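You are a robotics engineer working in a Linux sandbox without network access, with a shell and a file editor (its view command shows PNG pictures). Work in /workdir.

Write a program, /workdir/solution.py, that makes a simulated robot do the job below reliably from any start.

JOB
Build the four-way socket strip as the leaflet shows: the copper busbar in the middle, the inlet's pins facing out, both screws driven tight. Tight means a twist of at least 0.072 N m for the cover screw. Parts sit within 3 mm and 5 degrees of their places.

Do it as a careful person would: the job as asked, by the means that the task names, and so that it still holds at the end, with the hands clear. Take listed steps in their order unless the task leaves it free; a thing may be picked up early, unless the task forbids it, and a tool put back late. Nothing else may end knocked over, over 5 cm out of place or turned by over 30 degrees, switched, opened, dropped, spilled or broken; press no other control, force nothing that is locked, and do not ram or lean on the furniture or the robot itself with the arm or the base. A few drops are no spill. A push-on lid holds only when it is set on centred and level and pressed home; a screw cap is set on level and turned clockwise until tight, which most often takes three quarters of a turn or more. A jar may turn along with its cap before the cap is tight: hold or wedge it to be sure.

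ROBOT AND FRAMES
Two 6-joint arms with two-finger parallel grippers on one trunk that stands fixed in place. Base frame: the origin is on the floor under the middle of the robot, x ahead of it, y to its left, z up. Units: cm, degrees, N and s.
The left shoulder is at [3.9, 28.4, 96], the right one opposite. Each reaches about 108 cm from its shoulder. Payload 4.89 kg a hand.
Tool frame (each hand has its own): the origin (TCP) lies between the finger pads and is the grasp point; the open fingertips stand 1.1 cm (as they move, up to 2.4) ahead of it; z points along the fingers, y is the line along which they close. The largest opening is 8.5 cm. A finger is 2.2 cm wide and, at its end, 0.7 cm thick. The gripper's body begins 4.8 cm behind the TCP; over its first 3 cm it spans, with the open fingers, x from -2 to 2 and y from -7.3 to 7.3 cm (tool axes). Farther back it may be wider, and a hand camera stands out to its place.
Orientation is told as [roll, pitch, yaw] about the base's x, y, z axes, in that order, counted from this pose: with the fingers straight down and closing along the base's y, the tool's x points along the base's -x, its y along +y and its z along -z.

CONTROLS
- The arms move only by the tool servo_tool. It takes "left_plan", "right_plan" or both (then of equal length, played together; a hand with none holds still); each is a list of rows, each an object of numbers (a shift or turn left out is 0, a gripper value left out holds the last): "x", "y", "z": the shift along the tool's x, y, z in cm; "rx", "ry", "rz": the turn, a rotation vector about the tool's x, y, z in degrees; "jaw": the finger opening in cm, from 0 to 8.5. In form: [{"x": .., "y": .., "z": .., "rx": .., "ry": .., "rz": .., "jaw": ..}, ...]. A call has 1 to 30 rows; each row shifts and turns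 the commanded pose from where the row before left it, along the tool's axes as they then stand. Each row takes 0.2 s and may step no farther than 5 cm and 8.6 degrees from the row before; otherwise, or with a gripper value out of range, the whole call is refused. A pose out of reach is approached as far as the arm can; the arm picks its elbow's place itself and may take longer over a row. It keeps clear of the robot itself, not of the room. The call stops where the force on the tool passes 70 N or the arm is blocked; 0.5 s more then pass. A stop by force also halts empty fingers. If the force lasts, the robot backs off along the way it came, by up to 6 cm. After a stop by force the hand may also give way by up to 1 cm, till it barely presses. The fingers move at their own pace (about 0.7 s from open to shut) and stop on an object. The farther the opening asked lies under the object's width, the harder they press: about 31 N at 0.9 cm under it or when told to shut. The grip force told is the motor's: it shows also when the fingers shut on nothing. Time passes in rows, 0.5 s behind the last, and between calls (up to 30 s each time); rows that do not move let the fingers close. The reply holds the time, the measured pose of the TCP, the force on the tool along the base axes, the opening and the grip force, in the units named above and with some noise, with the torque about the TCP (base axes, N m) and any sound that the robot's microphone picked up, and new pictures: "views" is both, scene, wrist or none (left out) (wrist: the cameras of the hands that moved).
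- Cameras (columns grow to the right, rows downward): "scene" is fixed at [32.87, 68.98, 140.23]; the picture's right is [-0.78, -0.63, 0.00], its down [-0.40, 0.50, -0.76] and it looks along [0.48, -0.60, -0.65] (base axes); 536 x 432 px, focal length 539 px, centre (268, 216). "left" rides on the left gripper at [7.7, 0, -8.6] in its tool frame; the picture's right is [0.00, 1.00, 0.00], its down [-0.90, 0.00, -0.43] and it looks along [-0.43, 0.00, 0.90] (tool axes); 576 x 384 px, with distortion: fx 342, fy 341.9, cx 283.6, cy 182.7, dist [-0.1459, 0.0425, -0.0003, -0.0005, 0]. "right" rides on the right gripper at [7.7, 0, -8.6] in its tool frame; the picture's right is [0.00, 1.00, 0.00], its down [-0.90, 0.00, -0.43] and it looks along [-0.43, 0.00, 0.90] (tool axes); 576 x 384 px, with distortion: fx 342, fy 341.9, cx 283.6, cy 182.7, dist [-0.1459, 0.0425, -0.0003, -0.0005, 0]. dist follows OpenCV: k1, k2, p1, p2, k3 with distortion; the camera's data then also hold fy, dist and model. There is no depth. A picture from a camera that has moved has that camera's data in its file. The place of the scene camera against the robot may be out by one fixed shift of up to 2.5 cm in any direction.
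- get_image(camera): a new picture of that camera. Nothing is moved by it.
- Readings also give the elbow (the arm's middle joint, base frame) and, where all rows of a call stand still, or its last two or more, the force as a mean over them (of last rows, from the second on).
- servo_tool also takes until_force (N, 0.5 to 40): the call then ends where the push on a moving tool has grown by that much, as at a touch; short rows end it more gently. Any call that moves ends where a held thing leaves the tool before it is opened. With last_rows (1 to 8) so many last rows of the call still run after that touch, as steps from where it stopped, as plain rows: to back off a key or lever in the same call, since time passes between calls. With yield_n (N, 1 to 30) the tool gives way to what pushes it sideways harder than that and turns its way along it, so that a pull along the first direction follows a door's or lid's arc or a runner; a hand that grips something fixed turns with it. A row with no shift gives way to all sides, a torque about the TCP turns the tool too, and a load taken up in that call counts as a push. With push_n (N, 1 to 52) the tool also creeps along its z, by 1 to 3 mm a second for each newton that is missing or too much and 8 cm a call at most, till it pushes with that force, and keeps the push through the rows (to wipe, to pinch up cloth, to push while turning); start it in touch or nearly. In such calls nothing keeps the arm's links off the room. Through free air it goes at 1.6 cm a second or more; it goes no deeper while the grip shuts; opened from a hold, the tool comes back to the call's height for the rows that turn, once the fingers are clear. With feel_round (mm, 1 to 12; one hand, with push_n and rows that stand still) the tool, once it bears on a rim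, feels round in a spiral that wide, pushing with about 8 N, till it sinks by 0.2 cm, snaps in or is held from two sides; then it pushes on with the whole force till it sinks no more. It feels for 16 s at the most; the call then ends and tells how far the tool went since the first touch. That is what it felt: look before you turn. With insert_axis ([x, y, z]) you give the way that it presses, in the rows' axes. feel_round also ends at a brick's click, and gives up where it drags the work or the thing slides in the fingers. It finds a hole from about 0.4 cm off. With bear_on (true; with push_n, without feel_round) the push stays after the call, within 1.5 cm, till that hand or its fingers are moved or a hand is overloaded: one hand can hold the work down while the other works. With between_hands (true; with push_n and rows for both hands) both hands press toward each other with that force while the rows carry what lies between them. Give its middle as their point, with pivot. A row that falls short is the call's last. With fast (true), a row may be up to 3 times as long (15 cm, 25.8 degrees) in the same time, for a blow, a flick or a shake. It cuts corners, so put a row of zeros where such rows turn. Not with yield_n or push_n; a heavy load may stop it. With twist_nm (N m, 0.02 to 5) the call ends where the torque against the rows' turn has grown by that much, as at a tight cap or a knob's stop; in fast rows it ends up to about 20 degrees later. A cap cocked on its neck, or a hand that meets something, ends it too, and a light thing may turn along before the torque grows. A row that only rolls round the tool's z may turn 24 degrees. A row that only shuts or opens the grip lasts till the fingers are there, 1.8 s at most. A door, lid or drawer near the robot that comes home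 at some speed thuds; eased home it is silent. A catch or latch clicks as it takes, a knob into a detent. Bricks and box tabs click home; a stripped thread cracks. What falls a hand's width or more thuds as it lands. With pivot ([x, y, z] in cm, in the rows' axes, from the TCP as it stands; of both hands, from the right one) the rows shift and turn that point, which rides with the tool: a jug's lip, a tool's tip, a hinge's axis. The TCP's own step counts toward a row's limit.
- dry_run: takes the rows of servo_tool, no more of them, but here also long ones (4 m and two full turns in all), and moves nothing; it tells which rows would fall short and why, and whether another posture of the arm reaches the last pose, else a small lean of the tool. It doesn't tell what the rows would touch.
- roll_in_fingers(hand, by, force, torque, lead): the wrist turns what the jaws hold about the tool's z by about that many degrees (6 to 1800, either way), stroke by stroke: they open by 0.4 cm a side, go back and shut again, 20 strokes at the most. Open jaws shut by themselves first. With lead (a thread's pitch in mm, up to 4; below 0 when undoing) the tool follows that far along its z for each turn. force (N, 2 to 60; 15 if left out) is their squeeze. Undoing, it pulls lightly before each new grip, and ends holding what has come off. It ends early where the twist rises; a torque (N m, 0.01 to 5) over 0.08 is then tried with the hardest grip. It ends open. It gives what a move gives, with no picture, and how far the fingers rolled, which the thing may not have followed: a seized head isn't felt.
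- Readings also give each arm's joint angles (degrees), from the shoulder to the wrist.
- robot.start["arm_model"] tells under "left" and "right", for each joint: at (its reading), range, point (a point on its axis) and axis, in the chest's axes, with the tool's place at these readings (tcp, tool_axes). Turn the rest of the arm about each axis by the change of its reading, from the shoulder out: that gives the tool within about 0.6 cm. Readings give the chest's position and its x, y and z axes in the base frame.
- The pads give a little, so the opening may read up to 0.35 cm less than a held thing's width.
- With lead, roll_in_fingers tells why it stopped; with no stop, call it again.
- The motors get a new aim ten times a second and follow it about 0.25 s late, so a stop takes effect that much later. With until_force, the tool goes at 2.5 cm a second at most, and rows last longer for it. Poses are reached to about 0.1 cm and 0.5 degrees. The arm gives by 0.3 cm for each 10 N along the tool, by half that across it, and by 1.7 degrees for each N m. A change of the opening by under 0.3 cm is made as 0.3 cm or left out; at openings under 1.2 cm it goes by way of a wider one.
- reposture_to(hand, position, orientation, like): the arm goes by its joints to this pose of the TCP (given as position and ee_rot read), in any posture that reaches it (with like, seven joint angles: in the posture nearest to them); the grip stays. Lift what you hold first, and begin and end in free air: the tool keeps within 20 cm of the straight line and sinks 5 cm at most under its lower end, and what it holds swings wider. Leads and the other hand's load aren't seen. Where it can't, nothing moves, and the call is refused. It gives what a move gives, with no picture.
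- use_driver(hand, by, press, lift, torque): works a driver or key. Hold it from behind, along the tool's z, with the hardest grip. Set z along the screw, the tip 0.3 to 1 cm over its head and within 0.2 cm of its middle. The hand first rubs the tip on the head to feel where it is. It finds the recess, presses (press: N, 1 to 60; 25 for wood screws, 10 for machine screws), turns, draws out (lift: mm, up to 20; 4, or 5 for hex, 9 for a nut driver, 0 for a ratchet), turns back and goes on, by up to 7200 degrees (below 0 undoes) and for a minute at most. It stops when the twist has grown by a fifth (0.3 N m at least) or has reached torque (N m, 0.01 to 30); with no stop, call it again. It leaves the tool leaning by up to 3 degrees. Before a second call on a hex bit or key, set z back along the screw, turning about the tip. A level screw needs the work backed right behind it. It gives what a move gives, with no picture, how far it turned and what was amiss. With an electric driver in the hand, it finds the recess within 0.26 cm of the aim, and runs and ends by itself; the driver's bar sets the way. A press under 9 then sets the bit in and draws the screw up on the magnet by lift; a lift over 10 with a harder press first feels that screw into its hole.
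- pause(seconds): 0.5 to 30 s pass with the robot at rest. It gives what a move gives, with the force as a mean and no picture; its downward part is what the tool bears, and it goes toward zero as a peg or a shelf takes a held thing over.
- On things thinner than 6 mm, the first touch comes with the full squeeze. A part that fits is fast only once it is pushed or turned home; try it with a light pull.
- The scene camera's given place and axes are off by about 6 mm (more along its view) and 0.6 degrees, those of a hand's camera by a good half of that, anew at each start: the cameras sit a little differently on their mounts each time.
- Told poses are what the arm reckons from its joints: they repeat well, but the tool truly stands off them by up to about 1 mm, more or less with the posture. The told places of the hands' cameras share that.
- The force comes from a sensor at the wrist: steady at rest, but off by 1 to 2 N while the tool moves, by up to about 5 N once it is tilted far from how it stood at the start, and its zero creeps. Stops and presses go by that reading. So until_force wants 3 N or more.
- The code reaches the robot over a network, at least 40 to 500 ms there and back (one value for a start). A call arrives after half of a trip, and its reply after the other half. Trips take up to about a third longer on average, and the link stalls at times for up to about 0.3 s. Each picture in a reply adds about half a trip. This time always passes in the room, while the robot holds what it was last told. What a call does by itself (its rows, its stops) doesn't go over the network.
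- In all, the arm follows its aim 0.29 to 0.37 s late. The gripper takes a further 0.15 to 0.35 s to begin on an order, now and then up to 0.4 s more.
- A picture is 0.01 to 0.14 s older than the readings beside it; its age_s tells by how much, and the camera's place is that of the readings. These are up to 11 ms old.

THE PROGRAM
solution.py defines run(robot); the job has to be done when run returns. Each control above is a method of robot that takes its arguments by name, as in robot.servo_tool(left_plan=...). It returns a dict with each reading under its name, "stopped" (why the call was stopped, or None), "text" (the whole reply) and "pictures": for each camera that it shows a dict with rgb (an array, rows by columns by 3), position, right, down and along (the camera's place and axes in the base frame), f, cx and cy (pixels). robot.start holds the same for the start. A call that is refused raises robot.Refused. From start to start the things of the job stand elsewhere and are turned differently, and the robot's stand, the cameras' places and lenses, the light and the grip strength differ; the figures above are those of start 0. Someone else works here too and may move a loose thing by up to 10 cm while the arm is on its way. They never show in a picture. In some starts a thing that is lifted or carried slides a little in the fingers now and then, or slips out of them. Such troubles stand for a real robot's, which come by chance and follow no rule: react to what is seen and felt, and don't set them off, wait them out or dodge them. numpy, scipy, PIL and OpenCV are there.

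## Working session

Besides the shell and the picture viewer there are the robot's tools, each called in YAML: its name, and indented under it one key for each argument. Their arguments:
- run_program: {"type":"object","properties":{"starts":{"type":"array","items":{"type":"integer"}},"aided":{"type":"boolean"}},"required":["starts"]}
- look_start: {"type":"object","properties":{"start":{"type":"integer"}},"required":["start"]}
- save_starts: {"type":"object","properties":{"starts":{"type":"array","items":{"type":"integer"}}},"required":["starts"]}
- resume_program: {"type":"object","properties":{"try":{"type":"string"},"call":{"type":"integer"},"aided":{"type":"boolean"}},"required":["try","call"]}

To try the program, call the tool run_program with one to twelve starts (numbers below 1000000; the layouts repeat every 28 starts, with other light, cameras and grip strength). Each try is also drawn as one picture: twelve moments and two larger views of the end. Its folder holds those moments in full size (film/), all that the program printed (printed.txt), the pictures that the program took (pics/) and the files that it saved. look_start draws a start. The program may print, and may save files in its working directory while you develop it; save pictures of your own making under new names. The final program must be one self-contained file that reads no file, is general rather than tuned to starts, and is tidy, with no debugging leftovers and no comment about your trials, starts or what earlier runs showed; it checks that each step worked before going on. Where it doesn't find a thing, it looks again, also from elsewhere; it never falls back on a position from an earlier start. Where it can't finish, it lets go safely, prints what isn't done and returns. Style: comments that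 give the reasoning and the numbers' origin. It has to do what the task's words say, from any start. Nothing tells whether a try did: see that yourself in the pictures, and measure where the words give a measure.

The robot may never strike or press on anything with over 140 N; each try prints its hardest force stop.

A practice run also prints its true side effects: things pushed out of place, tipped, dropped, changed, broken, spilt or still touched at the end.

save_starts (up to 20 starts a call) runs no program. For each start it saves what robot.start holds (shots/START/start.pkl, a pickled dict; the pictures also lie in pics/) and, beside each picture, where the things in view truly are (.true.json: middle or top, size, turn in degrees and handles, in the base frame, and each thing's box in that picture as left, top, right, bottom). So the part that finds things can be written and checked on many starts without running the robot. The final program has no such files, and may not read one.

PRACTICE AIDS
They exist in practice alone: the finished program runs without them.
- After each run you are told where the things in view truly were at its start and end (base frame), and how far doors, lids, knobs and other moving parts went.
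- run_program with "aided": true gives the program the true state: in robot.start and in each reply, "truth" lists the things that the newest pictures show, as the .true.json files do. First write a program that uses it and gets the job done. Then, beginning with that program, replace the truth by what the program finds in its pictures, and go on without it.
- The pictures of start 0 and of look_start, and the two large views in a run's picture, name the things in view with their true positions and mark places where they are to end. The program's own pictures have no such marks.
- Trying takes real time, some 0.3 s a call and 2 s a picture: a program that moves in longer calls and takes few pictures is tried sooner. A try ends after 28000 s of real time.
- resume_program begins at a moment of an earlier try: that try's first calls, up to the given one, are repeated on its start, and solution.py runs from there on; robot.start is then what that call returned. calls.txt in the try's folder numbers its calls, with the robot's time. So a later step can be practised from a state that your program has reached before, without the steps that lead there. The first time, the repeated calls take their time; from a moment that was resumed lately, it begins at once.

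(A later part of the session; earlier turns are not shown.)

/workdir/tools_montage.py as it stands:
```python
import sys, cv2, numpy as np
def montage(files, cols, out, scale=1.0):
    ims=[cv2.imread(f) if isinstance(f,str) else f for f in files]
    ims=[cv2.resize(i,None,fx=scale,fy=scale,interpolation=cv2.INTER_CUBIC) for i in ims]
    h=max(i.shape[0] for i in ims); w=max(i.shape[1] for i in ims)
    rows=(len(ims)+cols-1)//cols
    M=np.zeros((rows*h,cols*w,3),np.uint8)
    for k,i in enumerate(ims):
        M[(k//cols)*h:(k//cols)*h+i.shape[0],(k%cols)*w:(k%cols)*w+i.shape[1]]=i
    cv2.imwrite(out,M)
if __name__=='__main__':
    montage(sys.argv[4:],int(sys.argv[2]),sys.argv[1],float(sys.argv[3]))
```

```bash
cd /workdir && sed -n '600,620p' runs/026_start45/calls.txt | cut -c1-300; cat dev/off.py dev/see.py
```

```text
600 1628.0 s servo_tool
601 1629.0 s servo_tool
602 1631.1 s servo_tool
603 1633.1 s servo_tool
604 1635.3 s servo_tool
605 1637.3 s servo_tool
606 1639.2 s servo_tool
607 1642.7 s servo_tool
608 1644.9 s servo_tool
609 1647.1 s servo_tool
610 1649.3 s servo_tool
611 1653.8 s servo_tool
612 1655.1 s servo_tool
613 1657.5 s servo_tool
614 1658.9 s servo_tool
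615 1660.6 s servo_tool
616 1661.6 s servo_tool
617 1666.6 s servo_tool
618 1667.6 s servo_tool
619 1673.8 s servo_tool
620 1674.8 s servo_tool
import sys,glob,pickle,json,time; sys.path.insert(0,'/workdir')
from tools_montage import montage
for f in sorted(glob.glob('/workdir/src/*.py')): exec(compile(open(f).read(),f,'exec'))
np.set_printoptions(suppress=True,precision=2,linewidth=200)
_st=pickle.load(open('/workdir/shots/0/start.pkl','rb'))
def told_camera(p): return framed(p['right'],p['down'],p['along'],p['position'])
class FH:
    def __init__(s,name,D=None,opening=8.5):
        s.name=name; s.opening=opening
        s.told_mount=inverse(shifted(FINGERS_DOWN,_st[name+'_position']))@told_camera(_st['pictures'][name]); s.mount=s.told_mount@(np.eye(4) if D is None else D)
    def view(s,pic): s.pose=told_camera(pic)@inverse(s.told_mount); return View(pic,s)
CALS=pickle.load(open('/workdir/tmp/cals.pkl','rb'))
def survey(s,cal=True):
    out=[]
    for h in ('left','right'):
        H=FH(h,CALS[s,h] if cal else None); out+=[H.view(pickle.load(open(f'/workdir/survey/{s}/{h}_{k}.pkl','rb'))['pic']) for k in range(4)]
    return out
def truth(s): return json.load(open(f'/workdir/shots/{s}/pics/000_scene.true.json'))['things']
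def fmt(T): return np.round(np.r_[T[:3,3],rotvec(T)],2).tolist()
def draw(v,items,scale=2,gamma=.7):
    im=cv2.resize(v.picture['rgb'][:,:,::-1],None,fx=scale,fy=scale,interpolation=cv2.INTER_CUBIC); im=np.clip(255*(im/255.)**gamma,0,255).astype(np.uint8)
    for shape,T in items:
        e=Edges(v,shape,T,[o for o in items if o[1] is not T])
        for u in v.pixels(apply(T,shape.points[e.index])): cv2.circle(im,tuple(int(round(a)) for a in ((u+.5)*scale-.5)*16),10,(0,255,255),-1,cv2.LINE_AA,4)
    return im
def crop(v,items,half=40,scale=3):
    u=v.pixels(apply(items[0][1],items[0][0].middle))*scale
    return cv2.getRectSubPix(draw(v,items,scale),(2*half*scale,2*half*scale),(float(u[0]),float(u[1])))
KN={k.name:k for k in list(globals().values()) if isinstance(k,Kind)}
def rv(run,n):
    d=pickle.load(open(glob.glob(f'/workdir/runs/{run}/v{n:03d}.pkl')[0],'rb')); pic=d['pic']; pic['rgb']=cv2.imdecode(pic['rgb'],1)
    H=FH(d['hand'],None,d['opening'])
    if 'pose' in d: H.pose,H.mount=d['pose'],d['mount']
    else: off=d.get('offset',np.eye(4)); H.pose=told_camera(pic)@inverse(d['mount'])@off; H.mount=inverse(off)@d['mount']@d['err']
    v=View(pic,H); T=[(n,T,h) for n,T,h in d['things'] if n!='strip']+[(n,T@pose((0,0,z)),h) for k,T,h in d['things'] if k=='strip' for n,z in (('base',0),('cover',.7))]
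    v.things=[(KN[n],T) for n,T,h in T]; v.held=[v.things[i] for i,t in enumerate(T) if t[2]]
    return v
def zoom(v,p,items,half=60,scale=3,gamma=.6):
    u=(v.pixels(np.array(p,float))+.5)*scale-.5
    return cv2.getRectSubPix(draw(v,items,scale,gamma),(2*half*scale,2*half*scale),(float(u[0]),float(u[1])))
def run_views(run,ns,cal=None):
    """views of a run with the mounts as they were after calibration"""
    st=pickle.load(open(sorted(glob.glob(f'/workdir/runs/{run}/state*.pkl'))[0],'rb')); vs=[rv(run,n) for n in ns]
    for v in vs: v.hand.mount=st['hands'][v.hand.name=='right'][0]
    return vs
def why(v,S,T,oth,half=80,scale=3,at=None):
    """overlay: red = edge not found, blue = paint wrong, green = fine"""
    e=Edges(v,S,T,oth); pts,rate,miss,sure=e.match(T,2); found=sure/(1+(miss/np.maximum(.9,.045*length(rate)))**4)
    im=draw(v,[],scale,.8)
    for u,f,p,o in zip(v.pixels(pts),found,e.painted,e.outline): cv2.circle(im,tuple(int(a) for a in (u+.5)*scale),1,(0,0,255) if f<.5 else (255,0,0) if o and p<.5 else (0,255,0),-1)
    u=(v.pixels(apply(T,S.middle if at is None else at))+.5)*scale
    return cv2.getRectSubPix(im,(2*half*scale,2*half*scale),(float(u[0]),float(u[1])))
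exec(open('/workdir/dev/off.py').read())
# usage: see.py half scale name run:n ...   (crop round the thing of that name nearest to the picture's middle; name '-' = whole picture; 'x,y,z' = point; prefix ! = no overlay)
half,scale,name=int(sys.argv[1]),int(sys.argv[2]),sys.argv[3]; ims=[]; bare=name[0]=='!'; name=name.lstrip('!')
for a in sys.argv[4:]:
    r,n=a.split(':'); v=rv(r,int(n)); items=[] if bare else v.things
    if name=='-': im=draw(v,items,scale)
    else:
        p=eval(name) if ',' in name else min((apply(T,k.middle) for k,T in v.things if k.name.startswith(name)),key=lambda p:length(v.pixels(p)-(288,192)))
        im=zoom(v,p,items,half,scale,.6)
    cv2.putText(im,a[4:],(3,14),0,.45,(255,255,0),1); ims.append(im)
W=max(1,min(len(ims),1500//ims[0].shape[1]))
while len(ims)%W: ims.append(ims[0]*0)
cv2.imwrite('/workdir/tmp/a.png',np.vstack([np.hstack(ims[i:i+W]) for i in range(0,len(ims),W)]))
```

```bash
cd /workdir && export OMP_NUM_THREADS=1 OPENBLAS_NUM_THREADS=1 && python3 dev/see.py 60 4 '!85.2,-10.2,78' 026_start45:155 026_start45:156 026_start45:157 026_start45:158 026_start45:159 026_start45:147 && grep -n "peck\|touch gap" runs/026_start{34,37,50,31,48}/log.txt | grep -B1 -A0 peck | cut -c1-150
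```

```text
runs/026_start34/log.txt:257:1448s c560 p140 touch gap 0.88 [-0.42 -0.01 -0.78 | -0.2 0.2 -0.2] [1.3, 0.7, 1.9]
runs/026_start34/log.txt:258:1454s c562 p140 peck [0.14, 0.0] [0.15, -0.08, 0.03]
--
runs/026_start37/log.txt:252:1452s c568 p148 touch gap 0.77 [-0.31 0.01 -0.71 | -0.0 -0.3 -0.1] [-2.0, -0.3, 1.8]
runs/026_start37/log.txt:253:1457s c570 p148 peck [0.14, 0.0] [0.14, 0.01, 0.47]
runs/026_start37/log.txt:254:1462s c572 p148 peck [-0.14, -0.0] [-0.11, 0.01, 0.77]
runs/026_start37/log.txt:255:1466s c574 p148 peck [-0.07, 0.12] [-0.14, 0.13, 0.78]
runs/026_start37/log.txt:256:1473s c576 p148 peck [0.07, 0.12] [0.12, 0.14, -0.13]
--
runs/026_start50/log.txt:254:1396s c528 p137 touch gap 0.87 [-0.41 0.02 -0.77 | 0.0 -0.0 0.3] [-4.5, -2.1, 2.2]
runs/026_start50/log.txt:255:1403s c530 p137 peck [0.14, 0.0] [0.11, 0.01, -0.21]
--
runs/026_start31/log.txt:259:1519s c562 p138 touch gap 0.76 [-0.38 -0.01 -0.66 | 0.3 0.4 -0.1] [1.1, -0.2, 0.7]
runs/026_start31/log.txt:260:1524s c564 p138 peck [0.14, 0.0] [0.14, 0.0, 0.75]
runs/026_start31/log.txt:261:1529s c566 p138 peck [-0.14, -0.0] [-0.15, -0.07, 0.74]
runs/026_start31/log.txt:262:1537s c568 p138 peck [-0.07, 0.12] [-0.06, 0.13, -0.11]
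--
runs/026_start48/log.txt:309:1825s c716 p181 touch gap 1.06 [-0.57 -0.04 -0.89 | -0.1 -0.0 0.2] [2.2, -0.9, 0.2]
runs/026_start48/log.txt:310:1829s c718 p181 peck [0.14, 0.0] [0.14, -0.02, 1.06]
runs/026_start48/log.txt:311:1836s c720 p181 peck [-0.14, -0.0] [-0.13, 0.05, 0.01]
runs/026_start48/log.txt:336:1992s c780 p193 touch gap 0.69 [-0.37 -0.01 -0.58 | -0.2 -0.1 0.1] [-1.9, -0.1, 2.5]
runs/026_start48/log.txt:337:1997s c782 p193 peck [0.14, 0.0] [0.11, -0.0, 0.7]
runs/026_start48/log.txt:338:2004s c784 p193 peck [-0.14, -0.0] [-0.13, 0.03, -0.04]
```

View /workdir/tmp/a.png

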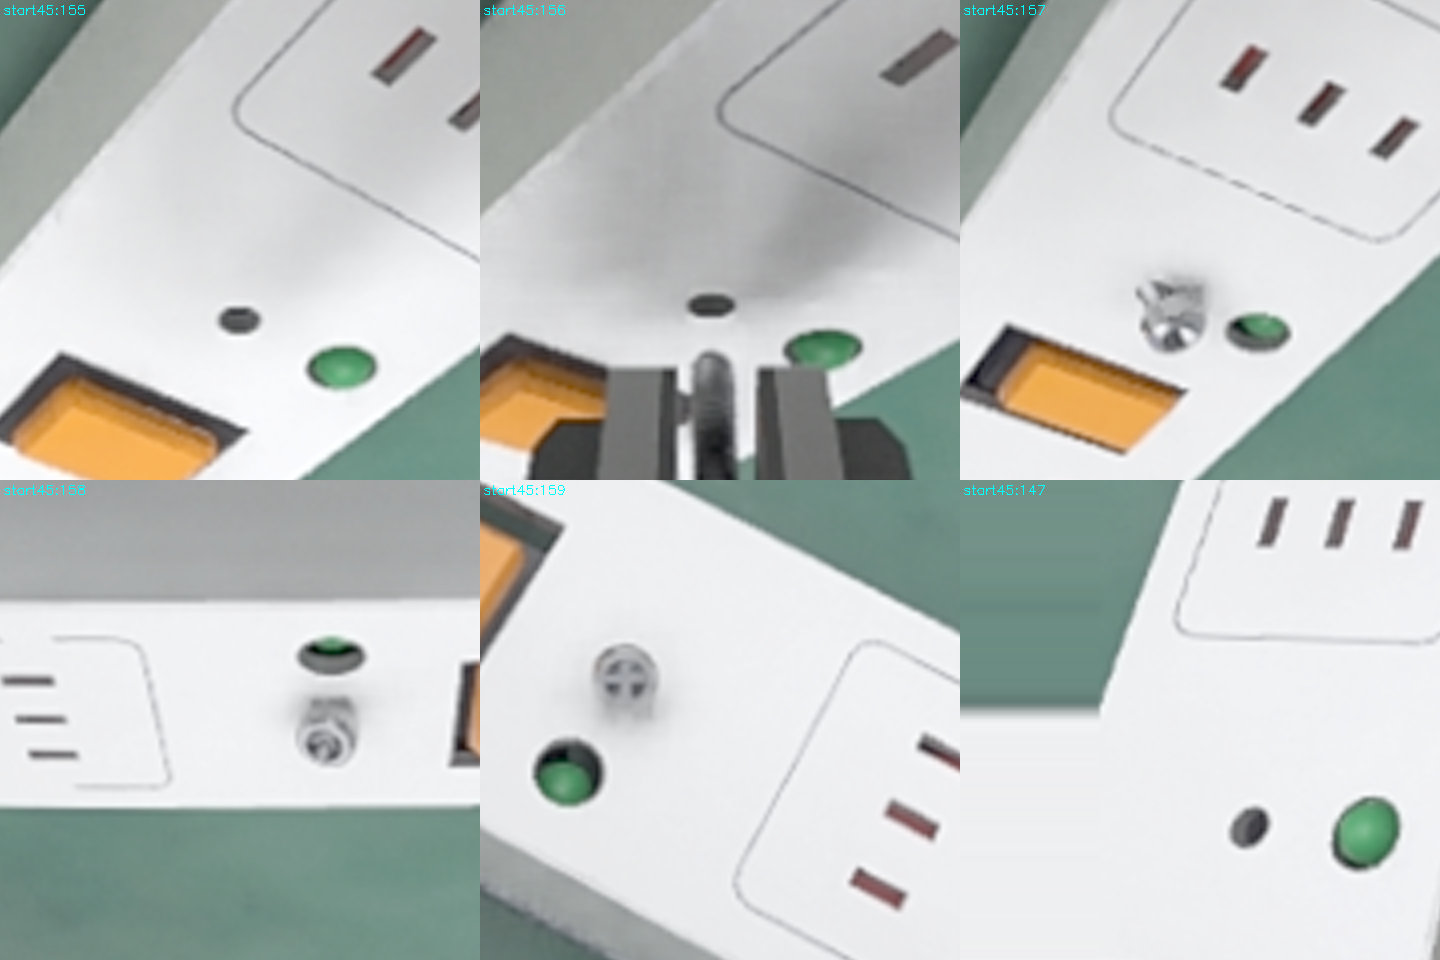

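```bash
cd /workdir && sed -n '/=== step 18$/,$p' runs/026_start31/log.txt | cut -c1-200 | head -120
```

```text
1346s c496 p127 === step 18
1346s c496 p127 plan screw None
1346s c496 p127 move screw right tool[-2.0, 0.0, 2.36] open 2.9 goal[66.5, -15.9, 76.4] yt[-120.0, -0.0] False
1355s c498 p128 confirm screw 0.57 [-0.02 0.22 -0.17 | 6.1 -0.0 -0.6] 0.44 0.57
1365s c502 p128 gripped screw 0.87 0.85 [0.06 -0.02 -0.00 | -0.1 -0.0 -0.2]
1378s c506 p128 set down 0.04
1382s c508 p128 plan screw right tool[-1.76, -0.0, 3.56] open 2.9 goal[76.7, -16.9, 80.5] yt[91.0, -29.0]
1386s c510 p129 confirm screw 0.62 [-0.00 -0.14 -0.04 | -1.2 -0.0 0.1] 0.54 0.62
1396s c514 p129 gripped screw 0.87 0.85 [0.04 -0.03 0.05 | 0.1 -0.2 0.0]
1409s c518 p130 held screw 0.56 [-0.00 0.01 -0.00 | -0.0 -0.0 -3.1]
1409s c518 p130 confirm base 0.85 [-0.01 -0.01 -0.00 | 0.0 -0.0 0.0] 0.85 0.85
1414s c521 p131 held screw 0.51 [-0.00 -0.02 -0.00 | -0.0 -0.0 -2.1]
1414s c521 p131 confirm base 0.91 [-0.02 0.00 -0.01 | -0.0 -0.0 -0.1] 0.91 0.91
1425s c526 p131 settled [0.07 -0.04 0.00 | -0.1 -0.2 -0.0]
1430s c527 p131 touch gap -0.10 [0.07 -0.03 0.07 | 0.0 0.3 -0.1] [1.1, -0.7, 2.8]
1451s c535 p134 confirm base 0.69 [0.05 -0.03 -0.00 | 0.0 -0.0 0.1] 0.69 0.69
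1451s c535 p134 head [-0.0, -0.06, 0.4] 0.88
1451s c535 p134 === step 19
1451s c535 p134 plan screw None
1451s c535 p134 move screw right tool[-2.0, 0.0, 2.36] open 2.9 goal[64.0, -19.0, 76.4] yt[-90.0, 0.0] False
1459s c537 p135 confirm screw 0.51 [-0.00 0.07 -0.03 | 3.0 -0.0 -0.3] 0.51 0.49
1468s c541 p135 gripped screw 0.87 0.85 [-0.04 0.05 0.02 | 0.1 0.2 0.4]
1480s c545 p135 set down 0.02
1485s c547 p135 plan screw right tool[-1.76, 0.0, 3.56] open 2.9 goal[76.4, -34.5, 80.5] yt[-71.0, -29.0]
1489s c549 p136 confirm screw 0.66 [-0.01 -0.07 -0.15 | 0.5 -0.0 -0.1] 0.64 0.66
1498s c553 p136 gripped screw 0.87 0.85 [0.07 -0.03 0.06 | 0.1 0.2 -0.0]
1506s c556 p137 held screw 0.74 [-0.00 0.02 -0.00 | -0.0 -0.0 -1.4]
1506s c556 p137 confirm base 0.95 [-0.02 0.08 -0.00 | 0.0 0.0 0.1] 0.95 0.95
1511s c559 p138 held screw 0.67 [-0.00 -0.02 -0.00 | -0.0 -0.0 -3.0]
1511s c559 p138 confirm base 0.94 [0.02 -0.01 -0.00 | -0.0 0.0 -0.0] 0.94 0.94
1516s c561 p138 settled [-0.02 0.01 0.02 | -0.1 -0.2 0.1]
1519s c562 p138 touch gap 0.76 [-0.38 -0.01 -0.66 | 0.3 0.4 -0.1] [1.1, -0.2, 0.7]
1524s c564 p138 peck [0.14, 0.0] [0.14, 0.0, 0.75]
1529s c566 p138 peck [-0.14, -0.0] [-0.15, -0.07, 0.74]
1537s c568 p138 peck [-0.07, 0.12] [-0.06, 0.13, -0.11]
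1559s c576 p141 confirm base 0.75 [-0.02 0.04 -0.00 | -0.0 0.0 -0.1] 0.75 0.75
1559s c576 p141 head [-0.0, 0.06, 0.4] 0.80
1559s c576 p141 === step 20
1559s c576 p141 plan screwdriver right tool[-0.0, 0.0, 12.98] open 4.2 goal[93.4, -54.5, 92.8] yt[-148.0, 0.0]
1569s c579 p142 confirm screwdriver's block 0.56 [0.05 0.05 -0.00 | 0.0 0.0 0.2] 0.56 0.56
1578s c583 p142 gripped screwdriver 2.29 2.22 [0.01 -0.00 -0.02 | -0.2 -0.4 -0.2]
1588s c586 p143 held screwdriver 0.59 [-0.02 0.02 0.00 | -0.0 0.0 -0.0]
1588s c586 p143 confirm base 0.93 [0.01 -0.10 -0.00 | -0.0 0.0 0.0] 0.93 0.92
1658s c588 p143    >> turned: 814.0
1658s c588 p143 drove 814.00 [-0.01 -0.19 1.24 | 0.0 0.6 114.4] None
1709s c589 p143    >> turned: 912.0
1709s c589 p143 drove 912.00 [0.02 -0.12 1.05 | -0.0 0.4 134.3] None
1753s c590 p143    >> turned: 425.0
1753s c590 p143    >> stopped: the twist has grown
1753s c590 p143 drove 425.00 [0.01 -0.10 0.48 | 0.1 -0.4 141.1] the twist has grown
1765s c591 p143    >> turned: 3.0
1765s c591 p143    >> stopped: the twist has grown
1765s c591 p143 drove 3.00 [-0.02 -0.13 0.48 | 0.1 -0.1 -48.8] the twist has grown
1767s c592 p143 === step 21
1772s c594 p144 held screwdriver 0.51 [0.08 -0.02 -0.00 | 0.0 0.0 0.0]
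1772s c594 p144 confirm base 0.93 [0.01 -0.06 0.00 | -0.0 0.0 0.5] 0.93 0.93
1840s c599 p144    >> turned: 512.0
1840s c599 p144 drove 512.00 [-0.24 0.05 1.62 | -0.2 0.3 97.3] None
1892s c600 p144    >> turned: 912.0
1892s c600 p144 drove 912.00 [-0.18 -0.06 1.47 | -0.2 -0.1 117.5] None
1948s c601 p144    >> turned: 634.0
1948s c601 p144    >> stopped: the twist has grown
1948s c601 p144 drove 634.00 [-0.12 0.03 0.93 | -0.2 0.4 100.6] the twist has grown
1962s c602 p144    >> turned: 3.0
1962s c602 p144    >> stopped: the twist has grown
1962s c602 p144 drove 3.00 [-0.06 0.00 0.92 | 0.0 0.1 -92.7] the twist has grown
1970s c603 p144    >> turned: 3.0
1970s c603 p144    >> stopped: the twist has grown
1970s c603 p144 drove 3.00 [-0.07 -0.01 0.92 | 0.0 0.1 -104.8] the twist has grown
1978s c604 p144    >> turned: 3.0
1978s c604 p144    >> stopped: the twist has grown
1978s c604 p144 drove 3.00 [-0.05 0.00 0.92 | 0.1 -0.1 -116.2] the twist has grown
1988s c605 p144    >> turned: 3.0
1988s c605 p144    >> stopped: the twist has grown
1988s c605 p144 drove 3.00 [-0.07 -0.01 0.92 | 0.3 0.2 -128.4] the twist has grown
1996s c606 p144    >> turned: 3.0
1996s c606 p144    >> stopped: the twist has grown
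1996s c606 p144 drove 3.00 [-0.08 0.00 0.91 | 0.4 0.0 -139.0] the twist has grown
1996s c606 p144 SETBACK the screw does not come tight
2003s c610 p145 held screwdriver 0.57 [0.21 -0.00 -0.00 | 0.0 0.0 0.0]
2003s c610 p145 confirm screwdriver's block 0.79 [-0.03 -0.01 -0.00 | -0.0 0.0 0.3] 0.79 0.79
2008s c613 p146 held screwdriver 0.56 [0.02 -0.00 0.00 | 0.0 -0.0 0.0]
2008s c613 p146 confirm screwdriver's block 0.80 [0.05 -0.02 -0.00 | -0.0 0.0 0.2] 0.80 0.80
2015s c616 p146 SETBACK the hand met something on its way down
2021s c620 p147 held screwdriver 0.62 [0.04 -0.00 0.00 | 0.0 -0.0 0.0]
2021s c620 p147 confirm screwdriver's block 0.82 [-0.00 0.01 -0.00 | 0.0 0.0 -0.2] 0.82 0.82
2026s c623 p148 held screwdriver 0.61 [-0.01 -0.00 0.00 | 0.0 -0.0 0.0]
2026s c623 p148 confirm screwdriver's block 0.75 [-0.02 0.03 -0.00 | 0.0 0.0 0.2] 0.75 0.75
2030s c625 p148 SETBACK the hand met something on its way down
2036s c629 p149 held screwdriver 0.60 [0.01 0.00 0.00 | 0.0 -0.0 -0.0]
2036s c629 p149 confirm screwdriver's block 0.82 [0.02 -0.03 -0.00 | -0.0 0.0 -0.1] 0.82 0.82
2042s c632 p150 held screwdriver 0.64 [-0.02 -0.01 0.00 | 0.0 -0.0 0.0]
2042s c632 p150 confirm screwdriver's block 0.81 [-0.02 -0.02 -0.00 | -0.0 0.0 -0.3] 0.81 0.81
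2053s c637 p150 settled [-0.08 -0.04 0.13 | 0.0 0.2 -0.3]
2056s c638 p150 touch gap 4.74 [-0.06 -0.04 -4.74 | -0.1 0.2 -0.3] [-0.2, 0.0, 3.6]
2065s c639 p150    >> the right tool went since the first touch: [-0.31, 0.2, -4.21]
2065s c639 p150    >> stopped in row 3 (right hand): it sank and bears again, or is held from two sides; the commanded pose is now the measured one
2067s c640 p150 felt 0.54 [0.30 0.13 -0.54 | 0.1 -1.6 0.1] [-1.0, 0.6, 1.4]
2072s c643 p151 held screwdriver 0.59 [-0.01 0.01 -0.00 | -0.0 0.0 0.0]
2072s c643 p151 confirm screwdriver's block 0.81 [0.06 0.12 -0.00 | 0.0 0.0 -0.1] 0.81 0.81
2077s c646 p152 held screwdriver 0.60 [0.01 0.00 -0.00 | 0.0 0.0 -0.0]
2077s c646 p152 confirm screwdriver's block 0.80 [0.02 -0.01 -0.00 | 0.0 0.0 0.0] 0.80 0.80
2088s c651 p152 settled [0.06 0.04 0.02 | 0.3 -0.3 0.1]
2104s c654 p152 touch gap 0.58 [0.01 -0.04 -0.58 | -0.3 0.0 0.1] [-2.4, 2.1, 3.3]
2121s c655 p152    >> the right tool went since the first touch: [-0.19, 0.03, 0.01]
2124s c656 p152 felt 0.59 [0.18 -0.01 -0.59 | 0.2 -0.6 -0.1] [-0.3, -1.3, 2.9]
2128s c659 p153 held screwdriver 0.57 [0.00 -0.01 -0.00 | 0.0 0.0 0.0]
2128s c659 p153 confirm screwdriver's block 0.78 [-0.41 0.13 -0.00 | -0.0 0.0 0.1] 0.45 0.78
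2134s c662 p154 held screwdriver 0.58 [-0.00 -0.00 -0.00 | 0.0 0.0 0.0]
2134s c662 p154 confirm screwdriver's block 0.76 [-0.01 0.03 -0.00 | 0.0 0.0 0.0] 0.76 0.76
2144s c667 p154 settled [0.06 0.13 0.02 | 0.4 -0.2 0.0]
2148s c668 p154 touch gap 4.55 [0.06 0.12 -4.55 | 0.4 -0.3 0.0] [0.8, -0.1, 1.1]
2155s c669 p154    >> the right tool went since the first touch: [-0.02, -0.27, -1.52]
2155s c669 p154    >> stopped in row 3 (right hand): it sank and bears again, or is held from two sides; the commanded pose is now the measured one
2158s c670 p154 felt 2.95 [0.00 -0.15 -2.95 | -0.1 -0.3 0.0] [-1.1, 0.0, 2.3]
2160s c671 p154 SETBACK the screwdriver does not go into its seat
2166s c675 p155 held screwdriver 0.45 [-0.16 0.00 -0.00 | 0.0 0.0 0.0]
2166s c675 p155 confirm screwdriver's block 0.80 [-0.03 -0.09 -0.00 | -0.0 0.0 0.1] 0.80 0.80
2172s c678 p156 held screwdriver 0.44 [-0.01 0.00 0.00 | 0.0 0.0 0.0]
2172s c678 p156 confirm screwdriver's block 0.78 [0.00 -0.00 -0.00 | -0.0 0.0 0.0] 0.78 0.78
```

```bash
cd /workdir && sed -n '/=== step 18$/,$p' runs/026_start48/log.txt | grep -v '>> turned\|>> stopped: the tw\|confirm base\|confirm screwdriver' | cut -c1-170 | head -130
```

```text
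1747s c687 p177 === step 18
1747s c687 p177 plan screw None
1747s c687 p177 move screw right tool[-2.25, 0.0, 1.8] open 2.9 goal[71.0, 12.4, 76.6] yt[-90.0, 35.0] False
1760s c690 p178 confirm screw 0.58 [0.01 -0.06 0.09 | -4.8 -0.0 0.5] 0.56 0.58
1769s c694 p178 gripped screw 0.87 0.85 [-0.08 0.01 0.08 | 0.1 -0.2 0.1]
1781s c698 p178 set down 0.09
1785s c700 p178 plan screw left tool[-1.76, 0.0, 3.56] open 2.9 goal[73.1, -14.4, 80.5] yt[-22.0, -29.0]
1796s c703 p179 confirm screw 0.69 [-0.01 0.18 -0.07 | 1.4 0.0 -0.1] 0.56 0.69
1805s c707 p179 gripped screw 0.87 0.85 [0.09 -0.04 0.09 | 0.1 -0.5 -0.1]
1814s c710 p180 held screw 0.72 [-0.00 0.01 0.01 | -0.0 0.0 0.2]
1818s c713 p181 held screw 0.59 [0.00 0.02 0.01 | 0.0 0.0 1.6]
1823s c715 p181 settled [-0.02 -0.00 -0.01 | -0.1 -0.0 0.2]
1825s c716 p181 touch gap 1.06 [-0.57 -0.04 -0.89 | -0.1 -0.0 0.2] [2.2, -0.9, 0.2]
1829s c718 p181 peck [0.14, 0.0] [0.14, -0.02, 1.06]
1836s c720 p181 peck [-0.14, -0.0] [-0.13, 0.05, 0.01]
1863s c729 p184 head [-0.0, -0.12, 0.28] 0.76
1863s c729 p184 === step 19
1863s c729 p184 plan screw None
1863s c729 p184 move screw right tool[-2.17, -0.59, 1.78] open 6.8 goal[71.6, 11.7, 76.5] yt[-60.0, 42.0] False
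1876s c732 p185 confirm screw 0.60 [0.00 -0.08 0.04 | -3.8 -0.0 0.4] 0.58 0.60
1886s c736 p185 gripped screw 0.00 0.85 [-0.03 0.02 0.10 | -0.0 0.2 -0.2]
1888s c737 p185 SETBACK the screw is not in the jaws as it should be
1908s c746 p188 looked for screw 0.42 ('0.58', '[101.82 -7.37 74.20 | 68.5 62.9 -75.6]') []
1908s c746 p188 plan screw None
1908s c746 p188 move screw right tool[-1.95, -0.25, 3.28] open 6.8 goal[70.8, 13.6, 76.5] yt[120.0, 47.0] False
1913s c748 p189 confirm screw 0.71 [-0.01 0.01 -0.10 | 3.3 -0.0 -0.3] 0.55 0.71
1923s c752 p189 gripped screw 0.95 0.85 [-0.05 -0.05 0.10 | 0.1 -0.3 0.2]
1940s c757 p189 set down 0.06
1945s c759 p189 plan screw left tool[-1.76, -0.0, 3.56] open 2.9 goal[76.6, 4.3, 80.5] yt[104.0, -29.0]
1956s c762 p190 confirm screw 0.75 [0.02 -0.40 0.15 | -13.1 -0.0 1.3] 0.38 0.75
1956s c762 p190 plan screw left tool[-1.76, 0.0, 3.56] open 2.9 goal[76.6, 4.3, 80.5] yt[104.0, -29.0]
1959s c764 p191 confirm screw 0.68 [-0.00 0.02 -0.02 | 0.5 0.0 -0.0] 0.68 0.64
1968s c768 p191 gripped screw 0.87 0.85 [0.01 -0.02 -0.03 | -0.0 -0.3 -0.3]
1975s c771 p192 held screw 0.69 [-0.00 0.01 -0.00 | 0.0 -0.0 0.3]
1980s c774 p193 held screw 0.67 [-0.00 0.00 -0.00 | 0.0 -0.0 0.1]
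1989s c779 p193 settled [-0.03 0.00 0.04 | 0.3 0.1 -0.1]
1992s c780 p193 touch gap 0.69 [-0.37 -0.01 -0.58 | -0.2 -0.1 0.1] [-1.9, -0.1, 2.5]
1997s c782 p193 peck [0.14, 0.0] [0.11, -0.0, 0.7]
2004s c784 p193 peck [-0.14, -0.0] [-0.13, 0.03, -0.04]
2024s c792 p196 head [-0.18, 0.12, 0.4] 0.77
2024s c792 p196 SETBACK the screw does not sit as it should
2042s c799 p199 looked for screw 0.42 True ['screw']
2101s c822 p210 looked for screw 0.30 ('0.47', '[72.19 -9.52 74.20 | 69.4 62.2 -76.6]') []
2101s c822 p210 plan screw None
2101s c822 p210 SETBACK no hand can take the screw where it lies
2120s c829 p213 looked for screw 0.42 True ['screw']
2182s c853 p224 looked for screw 0.30 ('0.41', '[72.18 -9.79 74.20 | -65.0 65.2 71.7]') []
2182s c853 p224 plan screw None
2182s c853 p224 SETBACK no hand can take the screw where it lies
2201s c860 p227 looked for screw 0.42 True ['screw']
2262s c884 p238 looked for screw 0.30 ('0.34', '[71.76 -9.99 74.97 | -65.4 69.9 67.1]') []
2262s c884 p238 plan screw None
2262s c884 p238 SETBACK no hand can take the screw where it lies
2281s c891 p241 looked for screw 0.42 True ['screw']
2343s c915 p252 looked for screw 0.30 ('0.35', '[72.34 -7.05 74.20 | 68.9 62.6 -76.0]') []
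2343s c915 p252 plan screw None
2343s c915 p252 SETBACK no hand can take the screw where it lies
2362s c922 p255 looked for screw 0.42 True ['screw']
2423s c946 p266 looked for screw 0.30 True ['screw']
2484s c970 p277 looked for screw 0.30 ('0.39', '[75.84 7.44 77.44 | 56.8 63.8 -70.6]') []
2484s c970 p277 plan screw right tool[-1.97, -0.04, 3.79] open 2.9 goal[75.1, 7.6, 80.7] yt[-57.0, -24.0]
2494s c973 p278 confirm screw 0.63 [-0.04 -0.38 -0.25 | -9.9 -0.2 2.0] 0.54 0.63
2494s c973 p278 plan screw left tool[-1.97, -0.04, 3.79] open 2.9 goal[76.0, 4.0, 80.7] yt[87.0, -24.0]
2506s c976 p279 confirm screw 0.32 [0.51 0.09 2.57 | 170.7 3.1 -34.0] 0.30 0.32
2506s c976 p279 plan screw left tool[-1.97, -0.04, 3.79] open 2.9 goal[76.6, 4.1, 80.7] yt[105.0, -24.0]
2508s c978 p280 confirm screw 0.40 [-0.01 0.56 -0.00 | 13.4 0.2 -2.7] 0.28 0.40
2508s c978 p280 plan screw left tool[-1.97, -0.04, 3.79] open 2.9 goal[75.4, 4.1, 80.7] yt[69.0, -24.0]
2510s c980 p281 confirm screw 0.35 [0.46 0.08 2.30 | 176.0 3.2 -35.0] 0.35 0.31
2510s c980 p281 plan screw right tool[-1.97, -0.04, 3.79] open 2.9 goal[75.1, 7.6, 80.7] yt[-57.0, -24.0]
2521s c983 p282 confirm screw 0.49 [0.06 -0.10 0.28 | -14.3 -0.3 2.8] 0.22 0.49
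2521s c983 p282 plan screw left tool[-1.97, -0.04, 3.79] open 2.9 goal[76.6, 4.1, 80.7] yt[105.0, -24.0]
2533s c986 p283 confirm screw 0.40 [0.06 0.81 0.40 | 17.9 0.3 -3.6] 0.28 0.40
2533s c986 p283 plan screw left tool[-1.97, -0.04, 3.79] open 2.9 goal[75.4, 4.1, 80.7] yt[69.0, -24.0]
2535s c988 p284 confirm screw 0.42 [0.01 0.06 0.04 | 1.3 0.0 -0.3] 0.42 0.42
2542s c992 p284 gripped screw 0.00 0.85 [-0.02 0.05 0.00 | -0.3 -0.3 0.3]
2544s c993 p284 SETBACK the screw is not in the jaws as it should be
2562s c1001 p287 looked for screw 0.42 True ['screw']
2622s c1024 p298 looked for screw 0.30 True ['screw']
2682s c1048 p309 looked for screw 0.30 True ['screw']
2744s c1072 p320 looked for screw 0.30 True ['screw']
2744s c1072 p320 SETBACK the screw is nowhere to be seen
2762s c1079 p323 looked for screw 0.42 True ['screw']
2823s c1103 p334 looked for screw 0.30 True ['screw']
2926s c1145 p353 looked for screw 0.30 True ['screw']
2926s c1145 p353 SETBACK the screw is nowhere to be seen
2943s c1152 p356 looked for screw 0.42 True ['screw']
3005s c1176 p367 looked for screw 0.30 True ['screw']
3065s c1200 p378 looked for screw 0.30 True ['screw']
3127s c1224 p389 looked for screw 0.30 True ['screw']
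3127s c1224 p389 SETBACK the screw is nowhere to be seen
3145s c1231 p392 looked for screw 0.42 True ['screw']
3205s c1255 p403 looked for screw 0.30 True ['screw']
3270s c1280 p414 looked for screw 0.30 ('0.52', '[75.61 7.45 77.39 | 51.7 61.0 -65.0]') []
3270s c1280 p414 plan screw right tool[-1.8, 0.07, 3.91] open 2.9 goal[75.2, 7.5, 80.8] yt[-57.0, -20.0]
3282s c1283 p415 confirm screw 0.53 [-0.01 0.33 -0.06 | 11.6 -0.4 -3.1] 0.53 0.47
3289s c1287 p415 gripped screw 0.87 0.85 [0.01 -0.05 0.03 | -0.1 -0.4 0.2]
3295s c1290 p416 held screw 0.55 [0.00 0.01 -0.00 | 0.0 -0.0 1.4]
3300s c1293 p417 held screw 0.48 [-0.00 0.01 -0.00 | 0.0 -0.0 1.5]
3304s c1295 p417 settled [0.02 0.01 0.04 | 0.2 0.1 0.2]
3310s c1296 p417 touch gap -0.36 [0.16 0.04 0.33 | -0.1 -0.1 -0.3] [-0.8, 2.2, -1.2]
3336s c1305 p420 head [-0.54, -0.0, 0.4] 0.80
3336s c1305 p420 SETBACK the screw does not sit as it should
3353s c1312 p423 looked for screw 0.42 True ['screw']
3454s c1354 p442 looked for screw 0.30 True ['screw']
3514s c1378 p453 looked for screw 0.30 ('0.43', '[77.40 7.14 77.51 | 112.9 4.1 -139.7]') []
3514s c1378 p453 plan screw left tool[-1.89, -0.07, 3.81] open 2.9 goal[77.6, 6.5, 80.7] yt[-165.0, -23.0]
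3526s c1381 p454 confirm screw 0.37 [-0.01 -0.06 -0.06 | -0.8 -0.0 0.2] 0.37 0.22
3534s c1385 p454 gripped screw 0.42 0.85 [0.01 0.00 0.01 | 0.4 0.0 -0.0]
3536s c1386 p454 SETBACK the screw is not in the jaws as it should be
3555s c1392 p454 set down -0.25
3575s c1400 p457 looked for screw 0.42 ('0.61', '[76.35 13.30 74.20 | 17.9 83.0 -19.8]') []
3575s c1400 p457 plan screw None
3575s c1400 p457 move screw left tool[-2.0, -0.0, 2.36] open 2.2 goal[72.5, 12.9, 76.4] yt[60.0, 0.0] False
3580s c1402 p458 confirm screw 0.67 [-0.01 0.09 -0.11 | 2.3 0.0 -0.2] 0.67 0.59
3588s c1406 p458 gripped screw 0.87 0.85 [-0.05 0.02 0.01 | -0.0 0.0 0.4]
3600s c1410 p458 set down 0.01
3604s c1412 p458 plan screw left tool[-1.76, 0.0, 3.56] open 2.9 goal[74.1, 5.5, 80.5] yt[15.0, -29.0]
3608s c1414 p459 confirm screw 0.72 [-0.01 0.03 -0.15 | 0.4 -0.0 -0.0] 0.67 0.72
3617s c1418 p459 gripped screw 0.87 0.85 [0.01 0.00 0.00 | 0.4 -0.2 0.2]
3624s c1421 p460 held screw 0.28 [-0.00 0.02 0.01 | 0.0 0.0 2.5]
3624s c1421 p460 SETBACK the screw has slid in the fingers
3639s c1426 p460 set down -0.01
3659s c1434 p463 looked for screw 0.42 ('0.56', '[76.92 11.50 74.09 | -102.1 27.6 117.0]') []
3659s c1434 p463 plan screw left tool[-1.86, 0.01, 3.6] open 2.9 goal[76.8, 4.4, 80.5] yt[123.0, -27.0]
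3672s c1437 p464 confirm screw 0.66 [-0.01 0.02 -0.08 | 1.0 -0.0 -0.1] 0.66 0.63
3679s c1441 p464 gripped screw 0.87 0.85 [-0.04 0.01 -0.04 | -0.1 -0.4 0.4]
3686s c1444 p465 held screw 0.45 [0.00 -0.01 -0.00 | -0.0 -0.0 0.3]
3690s c1447 p466 held screw 0.55 [0.00 -0.01 -0.00 | -0.0 0.0 -0.6]
3700s c1452 p466 settled [0.04 0.03 -0.05 | 0.1 -0.2 -0.1]
3705s c1453 p466 touch gap -0.04 [-0.02 0.01 0.05 | 0.1 -0.2 -0.1] [-1.9, 0.9, 2.6]
```

```bash
cd /workdir && export OMP_NUM_THREADS=1 OPENBLAS_NUM_THREADS=1 && python3 dev/see.py 40 3 '!75.9,6.2,78' 026_start48:{192,193,194,195,196,197,416,417,418,419,420,421} && sed -n '/^3705s/,$p' runs/026_start48/log.txt | grep -v '>> turned\|>> stopped: the tw\|confirm base\|confirm screwdriver' | cut -c1-170 | head -40
```

```text
3705s c1453 p466 touch gap -0.04 [-0.02 0.01 0.05 | 0.1 -0.2 -0.1] [-1.9, 0.9, 2.6]
3725s c1461 p469 head [-0.06, 0.06, 0.4] 0.74
3725s c1461 p469 === step 20
3725s c1461 p469 plan screwdriver None
3725s c1461 p469 move screwdriver's block right tool[-1.49, 0.0, 5.45] open 8.4 goal[89.3, -43.3, 79.4] yt[-117.0, 25.0] True
3747s c1468 p470 gripped screwdriver's block 6.99 7.00 [-0.07 -0.03 -0.07 | -0.1 -0.0 0.1]
3754s c1471 p470 plan screwdriver right tool[0.0, -0.0, 12.98] open 4.2 goal[90.0, -42.0, 92.8] yt[-57.0, -0.0]
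3766s c1477 p471 gripped screwdriver 2.24 2.22 [-0.10 -0.02 0.07 | 0.1 -0.2 -0.1]
3773s c1480 p472 held screwdriver 0.54 [0.12 -0.00 -0.00 | 0.0 0.0 0.0]
3835s c1486 p472    >> stopped: the bit has found no recess
3835s c1486 p472 drove 0.00 [-0.09 -0.07 1.30 | 1.0 -0.4 143.8] the bit has found no recess
3835s c1486 p472 SETBACK the screw does not come tight
3844s c1490 p473 held screwdriver 0.73 [0.17 -0.00 0.00 | 0.0 -0.0 0.0]
3848s c1493 p474 held screwdriver 0.71 [-0.00 0.00 0.00 | 0.0 -0.0 0.0]
3857s c1498 p474 settled [-0.01 -0.05 -0.09 | 0.0 -0.2 -0.1]
3860s c1499 p474 touch gap 5.09 [-0.01 -0.04 -5.09 | 0.0 -0.2 -0.1] [0.5, 0.5, 1.4]
3877s c1500 p474    >> the right tool went since the first touch: [0.13, -0.17, -0.02]
3880s c1501 p474 felt 5.08 [-0.10 -0.30 -5.08 | -0.9 -0.0 0.4] [0.3, 0.5, -0.1]
3883s c1504 p475 held screwdriver 0.71 [-0.03 0.00 0.00 | -0.0 0.0 -0.0]
3888s c1507 p476 held screwdriver 0.70 [0.00 0.00 -0.00 | 0.0 0.0 0.0]
3898s c1512 p476 settled [0.02 0.04 0.02 | 0.1 -0.0 -0.2]
3902s c1513 p476 touch gap 4.48 [0.07 0.10 -4.48 | 0.1 -0.0 -0.2] [0.2, 0.8, -0.4]
3913s c1514 p476    >> the right tool went since the first touch: [0.15, 0.07, -4.2]
3913s c1514 p476    >> stopped in row 3 (right hand): it sank and bears again, or is held from two sides; the commanded pose is now the measured one
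3916s c1515 p476 felt 0.28 [-0.08 0.18 -0.28 | 0.2 -1.1 -0.2] [0.1, 0.4, -0.1]
3937s c1523 p479 inspect screwdriver 0.38 [0.03 -0.02 -0.08 | 0.7 -0.6 -0.8] True 0.37 0.38
3953s c1529 p482 head [-0.0, -0.0, 0.34] 0.80
3953s c1529 p482 plan screwdriver right tool[0.0, 0.0, 12.98] open 4.2 goal[90.2, -42.0, 92.8] yt[-11.0, -0.0]
3966s c1535 p483 gripped screwdriver 2.24 2.22 [0.03 0.05 -0.03 | -0.1 0.3 -0.0]
3973s c1538 p484 held screwdriver 0.53 [0.00 -0.00 0.00 | 0.0 0.0 0.0]
4038s c1540 p484 drove 381.00 [-0.12 0.18 1.36 | -0.1 1.0 -66.9] None
4091s c1541 p484 drove 967.00 [-0.10 0.22 1.27 | 0.3 0.8 -53.3] None
4143s c1542 p484 drove 584.00 [-0.08 -0.08 0.69 | -0.8 0.9 23.9] the twist has grown
4155s c1543 p484 drove 2.00 [0.20 0.20 0.69 | 0.6 0.8 -169.3] the twist has grown
4163s c1544 p484 drove 2.00 [0.20 0.16 0.69 | -1.3 -0.9 178.9] the twist has grown
4171s c1545 p484 drove 2.00 [0.22 0.11 0.69 | -1.0 -0.9 166.8] the twist has grown
4179s c1546 p484 drove 2.00 [0.20 0.04 0.69 | -0.7 -1.0 155.2] the twist has grown
4187s c1547 p484 drove 3.00 [0.22 0.03 0.68 | -0.6 -0.3 146.8] the twist has grown
4187s c1547 p484 SETBACK the screw does not come tight
4195s c1551 p485 held screwdriver 0.69 [0.18 0.00 -0.00 | -0.0 0.0 -0.0]
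```

View /workdir/tmp/a.png

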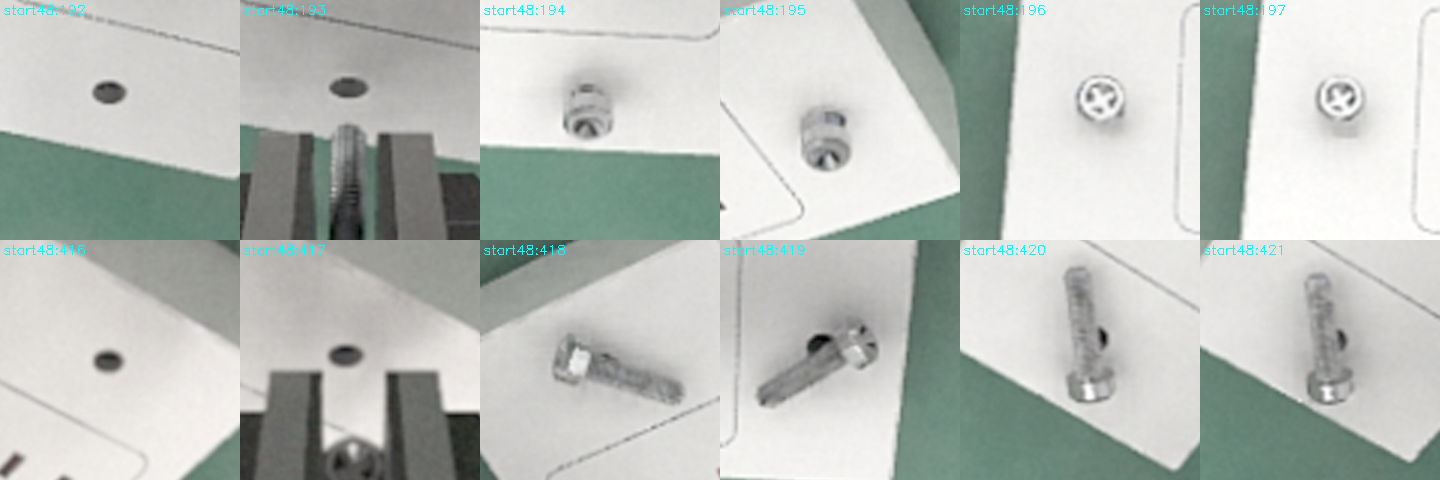

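```bash
cd /workdir && sed -n '/=== step 17$/,$p' runs/026_start53/log.txt | grep -v 'inspect insert\|inspect shutter' | cut -c1-190 | head -50; head -12 runs/026_start28/log.txt | cut -c1-200
```

```text
1262s c463 p121 === step 17
1302s c477 p127 confirm base 0.64 [0.02 0.02 -0.00 | 0.0 -0.0 0.1] 0.64 0.64
1302s c477 p127 inspect surge block 0.61 [-0.13 0.06 -0.11 | 0.5 2.1 -0.2] True 0.60 0.61
1302s c477 p127 inspect cutout 0.70 [0.03 0.03 -0.09 | 0.2 -0.1 -0.0] True 0.70 0.70
1302s c477 p127 inspect pilot lens 0.61 [0.01 -0.01 -0.07 | 0.1 0.5 0.6] True 0.61 0.61
1302s c477 p127 inspect inlet 0.82 [0.01 0.01 -0.06 | 0.1 0.2 -0.2] True 0.82 0.82
1302s c477 p127 inspect rocker 0.52 [-0.01 0.01 -0.08 | -0.2 -0.5 -0.1] True 0.51 0.52
1302s c477 p127 plan cover right tool[0.0, 0.0, 2.17] open 7.9 goal[76.8, -6.2, 76.8] yt[-90.0, 0.0]
1310s c479 p128 confirm cover 0.98 [0.01 0.04 -0.00 | -0.0 0.0 -0.1] 0.98 0.98
1318s c483 p128 gripped cover 5.88 5.90 [-0.01 -0.02 0.04 | -0.2 0.4 -0.0]
1324s c486 p129 held cover 0.31 [-0.02 -0.02 0.00 | -0.0 -0.0 -0.0]
1324s c486 p129 confirm base 0.08 [0.06 -0.05 0.00 | 0.0 -0.0 -0.1] 0.08 0.16
1324s c486 p129 SETBACK the base is no longer where it was
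1337s c490 p129 set down 1.91
1361s c498 p132 looked for base 0.42 ('0.60', '[74.82 -6.19 74.00 | 0.0 0.0 -98.8]') ['cover']
1389s c504 p135 looked for cover 0.42 ('0.95', '[78.06 -57.92 74.00 | -0.0 0.0 0.6]') []
1438s c518 p141 confirm base 0.57 [-0.02 -0.03 -0.00 | -0.0 0.0 0.1] 0.57 0.57
1438s c518 p141 inspect surge block 0.59 [-0.05 0.03 -0.11 | -0.2 -0.1 -0.7] True 0.59 0.59
1438s c518 p141 inspect cutout 0.69 [0.05 0.03 -0.10 | 0.2 -0.7 0.4] True 0.69 0.69
1438s c518 p141 inspect pilot lens 0.59 [-0.04 -0.00 -0.09 | -0.1 1.1 7.4] True 0.59 0.58
1438s c518 p141 inspect inlet 0.81 [0.03 0.00 -0.08 | -0.4 0.1 0.2] True 0.81 0.81
1438s c518 p141 inspect rocker 0.27 [-0.15 0.77 -0.02 | 10.3 3.4 -1.1] True 0.19 0.27
1438s c518 p141 plan cover right tool[-0.0, -0.0, 3.22] open 7.9 goal[74.8, -6.2, 77.9] yt[-99.0, 0.0]
1448s c520 p142 confirm cover 0.97 [-0.01 -0.00 -0.00 | -0.0 0.0 -0.0] 0.97 0.97
1457s c524 p142 gripped cover 5.88 5.90 [-0.00 0.01 0.01 | -0.3 0.5 -0.4]
1466s c527 p143 held cover 0.94 [-0.03 -0.01 0.01 | 0.0 -0.0 -0.3]
1466s c527 p143 confirm base 0.64 [-0.01 -0.01 -0.00 | 0.0 0.0 -0.2] 0.64 0.64
1482s c534 p143 settled [0.00 0.05 -0.02 | 0.0 -0.0 0.2]
1487s c535 p143 touch gap 0.29 [-0.07 0.04 -0.29 | 0.1 0.4 0.0] [0.4, 0.0, 0.5]
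1506s c543 p146 inspect cover 0.94 [0.06 0.01 0.12 | -8.9 0.4 0.1] False 0.34 0.94
1506s c543 p146 SETBACK the cover does not sit as it should
1523s c550 p149 looked for cover 0.42 ('0.85', '[74.78 -6.21 74.79 | -6.1 7.8 -98.5]') ['base']
1662s c604 p173 SETBACK the base is nowhere to be seen
1685s c610 p176 looked for base 0.42 True ['base']
1816s c664 p200 SETBACK the base is nowhere to be seen
1840s c670 p203 looked for base 0.42 True ['base']
1971s c724 p227 SETBACK the base is nowhere to be seen
1995s c730 p230 looked for base 0.42 True ['base']
2125s c784 p254 SETBACK the base is nowhere to be seen
2149s c790 p257 looked for base 0.42 True ['base']
2279s c844 p281 SETBACK the base is nowhere to be seen
2303s c850 p284 looked for base 0.42 True ['base']
2433s c904 p308 SETBACK the base is nowhere to be seen
2457s c910 p311 looked for base 0.42 True ['base']
2587s c964 p335 SETBACK the base is nowhere to be seen
2610s c970 p338 looked for base 0.42 True ['base']
2740s c1024 p362 SETBACK the base is nowhere to be seen
2763s c1030 p365 looked for base 0.42 True ['base']
2893s c1084 p389 SETBACK the base is nowhere to be seen
2917s c1090 p392 looked for base 0.42 True ['base']
167s c61 p27 looked for base 0.30 True ['base']
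233s c85 p38 looked for base 0.30 True ['base']
233s c85 p38 SETBACK the base is nowhere to be seen
253s c92 p41 looked for base 0.42 True ['base']
360s c134 p60 looked for base 0.30 True ['base']
424s c158 p71 looked for base 0.30 True ['base']
424s c158 p71 SETBACK the base is nowhere to be seen
444s c165 p74 looked for base 0.42 True ['base']
551s c207 p93 looked for base 0.30 True ['base']
616s c231 p104 looked for base 0.30 True ['base']
616s c231 p104 SETBACK the base is nowhere to be seen
635s c238 p107 looked for base 0.42 True ['base']
```

```bash
cd /workdir && export OMP_NUM_THREADS=1 OPENBLAS_NUM_THREADS=1 && python3 dev/see.py 40 1 '-' 026_start53:{128,129,130,139,143,144} && cp tmp/a.png tmp/b.png && python3 dev/see.py 50 3 '!rocker' 026_start53:{122,123,136,137,138,139,130,131,132,143}; grep -n "rocker" runs/026_start53/log.txt | cut -c1-200
```

```text
195:1202s c437 p115 plan rocker left tool[0.0, -0.0, 3.34] open 5.0 goal[76.9, 3.0, 77.7] yt[90.0, -0.0]
196:1206s c439 p116 confirm rocker 0.61 [0.01 -0.01 0.00 | 0.0 -0.0 -0.6] 0.61 0.61
197:1214s c443 p116 gripped rocker 3.00 3.00 [-0.03 -0.06 0.03 | 0.4 0.1 -0.0]
198:1221s c446 p117 held rocker 0.66 [-0.09 -0.03 -0.00 | -0.0 0.0 0.0]
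200:1226s c449 p118 held rocker 0.67 [-0.00 -0.00 -0.00 | 0.0 0.0 -0.0]
205:1262s c463 p121 inspect rocker 0.53 [-0.17 -0.00 -0.01 | -0.7 2.8 -0.2] True 0.53 0.51
220:1302s c477 p127 inspect rocker 0.52 [-0.01 0.01 -0.08 | -0.2 -0.5 -0.1] True 0.51 0.52
243:1438s c518 p141 inspect rocker 0.27 [-0.15 0.77 -0.02 | 10.3 3.4 -1.1] True 0.19 0.27Traceback (most recent call last):
  File "/workdir/dev/see.py", line 8, in <module>
    p=eval(name) if ',' in name else min((apply(T,k.middle) for k,T in v.things if k.name.startswith(name)),key=lambda p:length(v.pixels(p)-(288,192)))
                                     ~~~^^^^^^^^^^^^^^^^^^^^^^^^^^^^^^^^^^^^^^^^^^^^^^^^^^^^^^^^^^^^^^^^^^^^^^^^^^^^^^^^^^^^^^^^^^^^^^^^^^^^^^^^^^^^^^^
ValueError: min() iterable argument is empty
```

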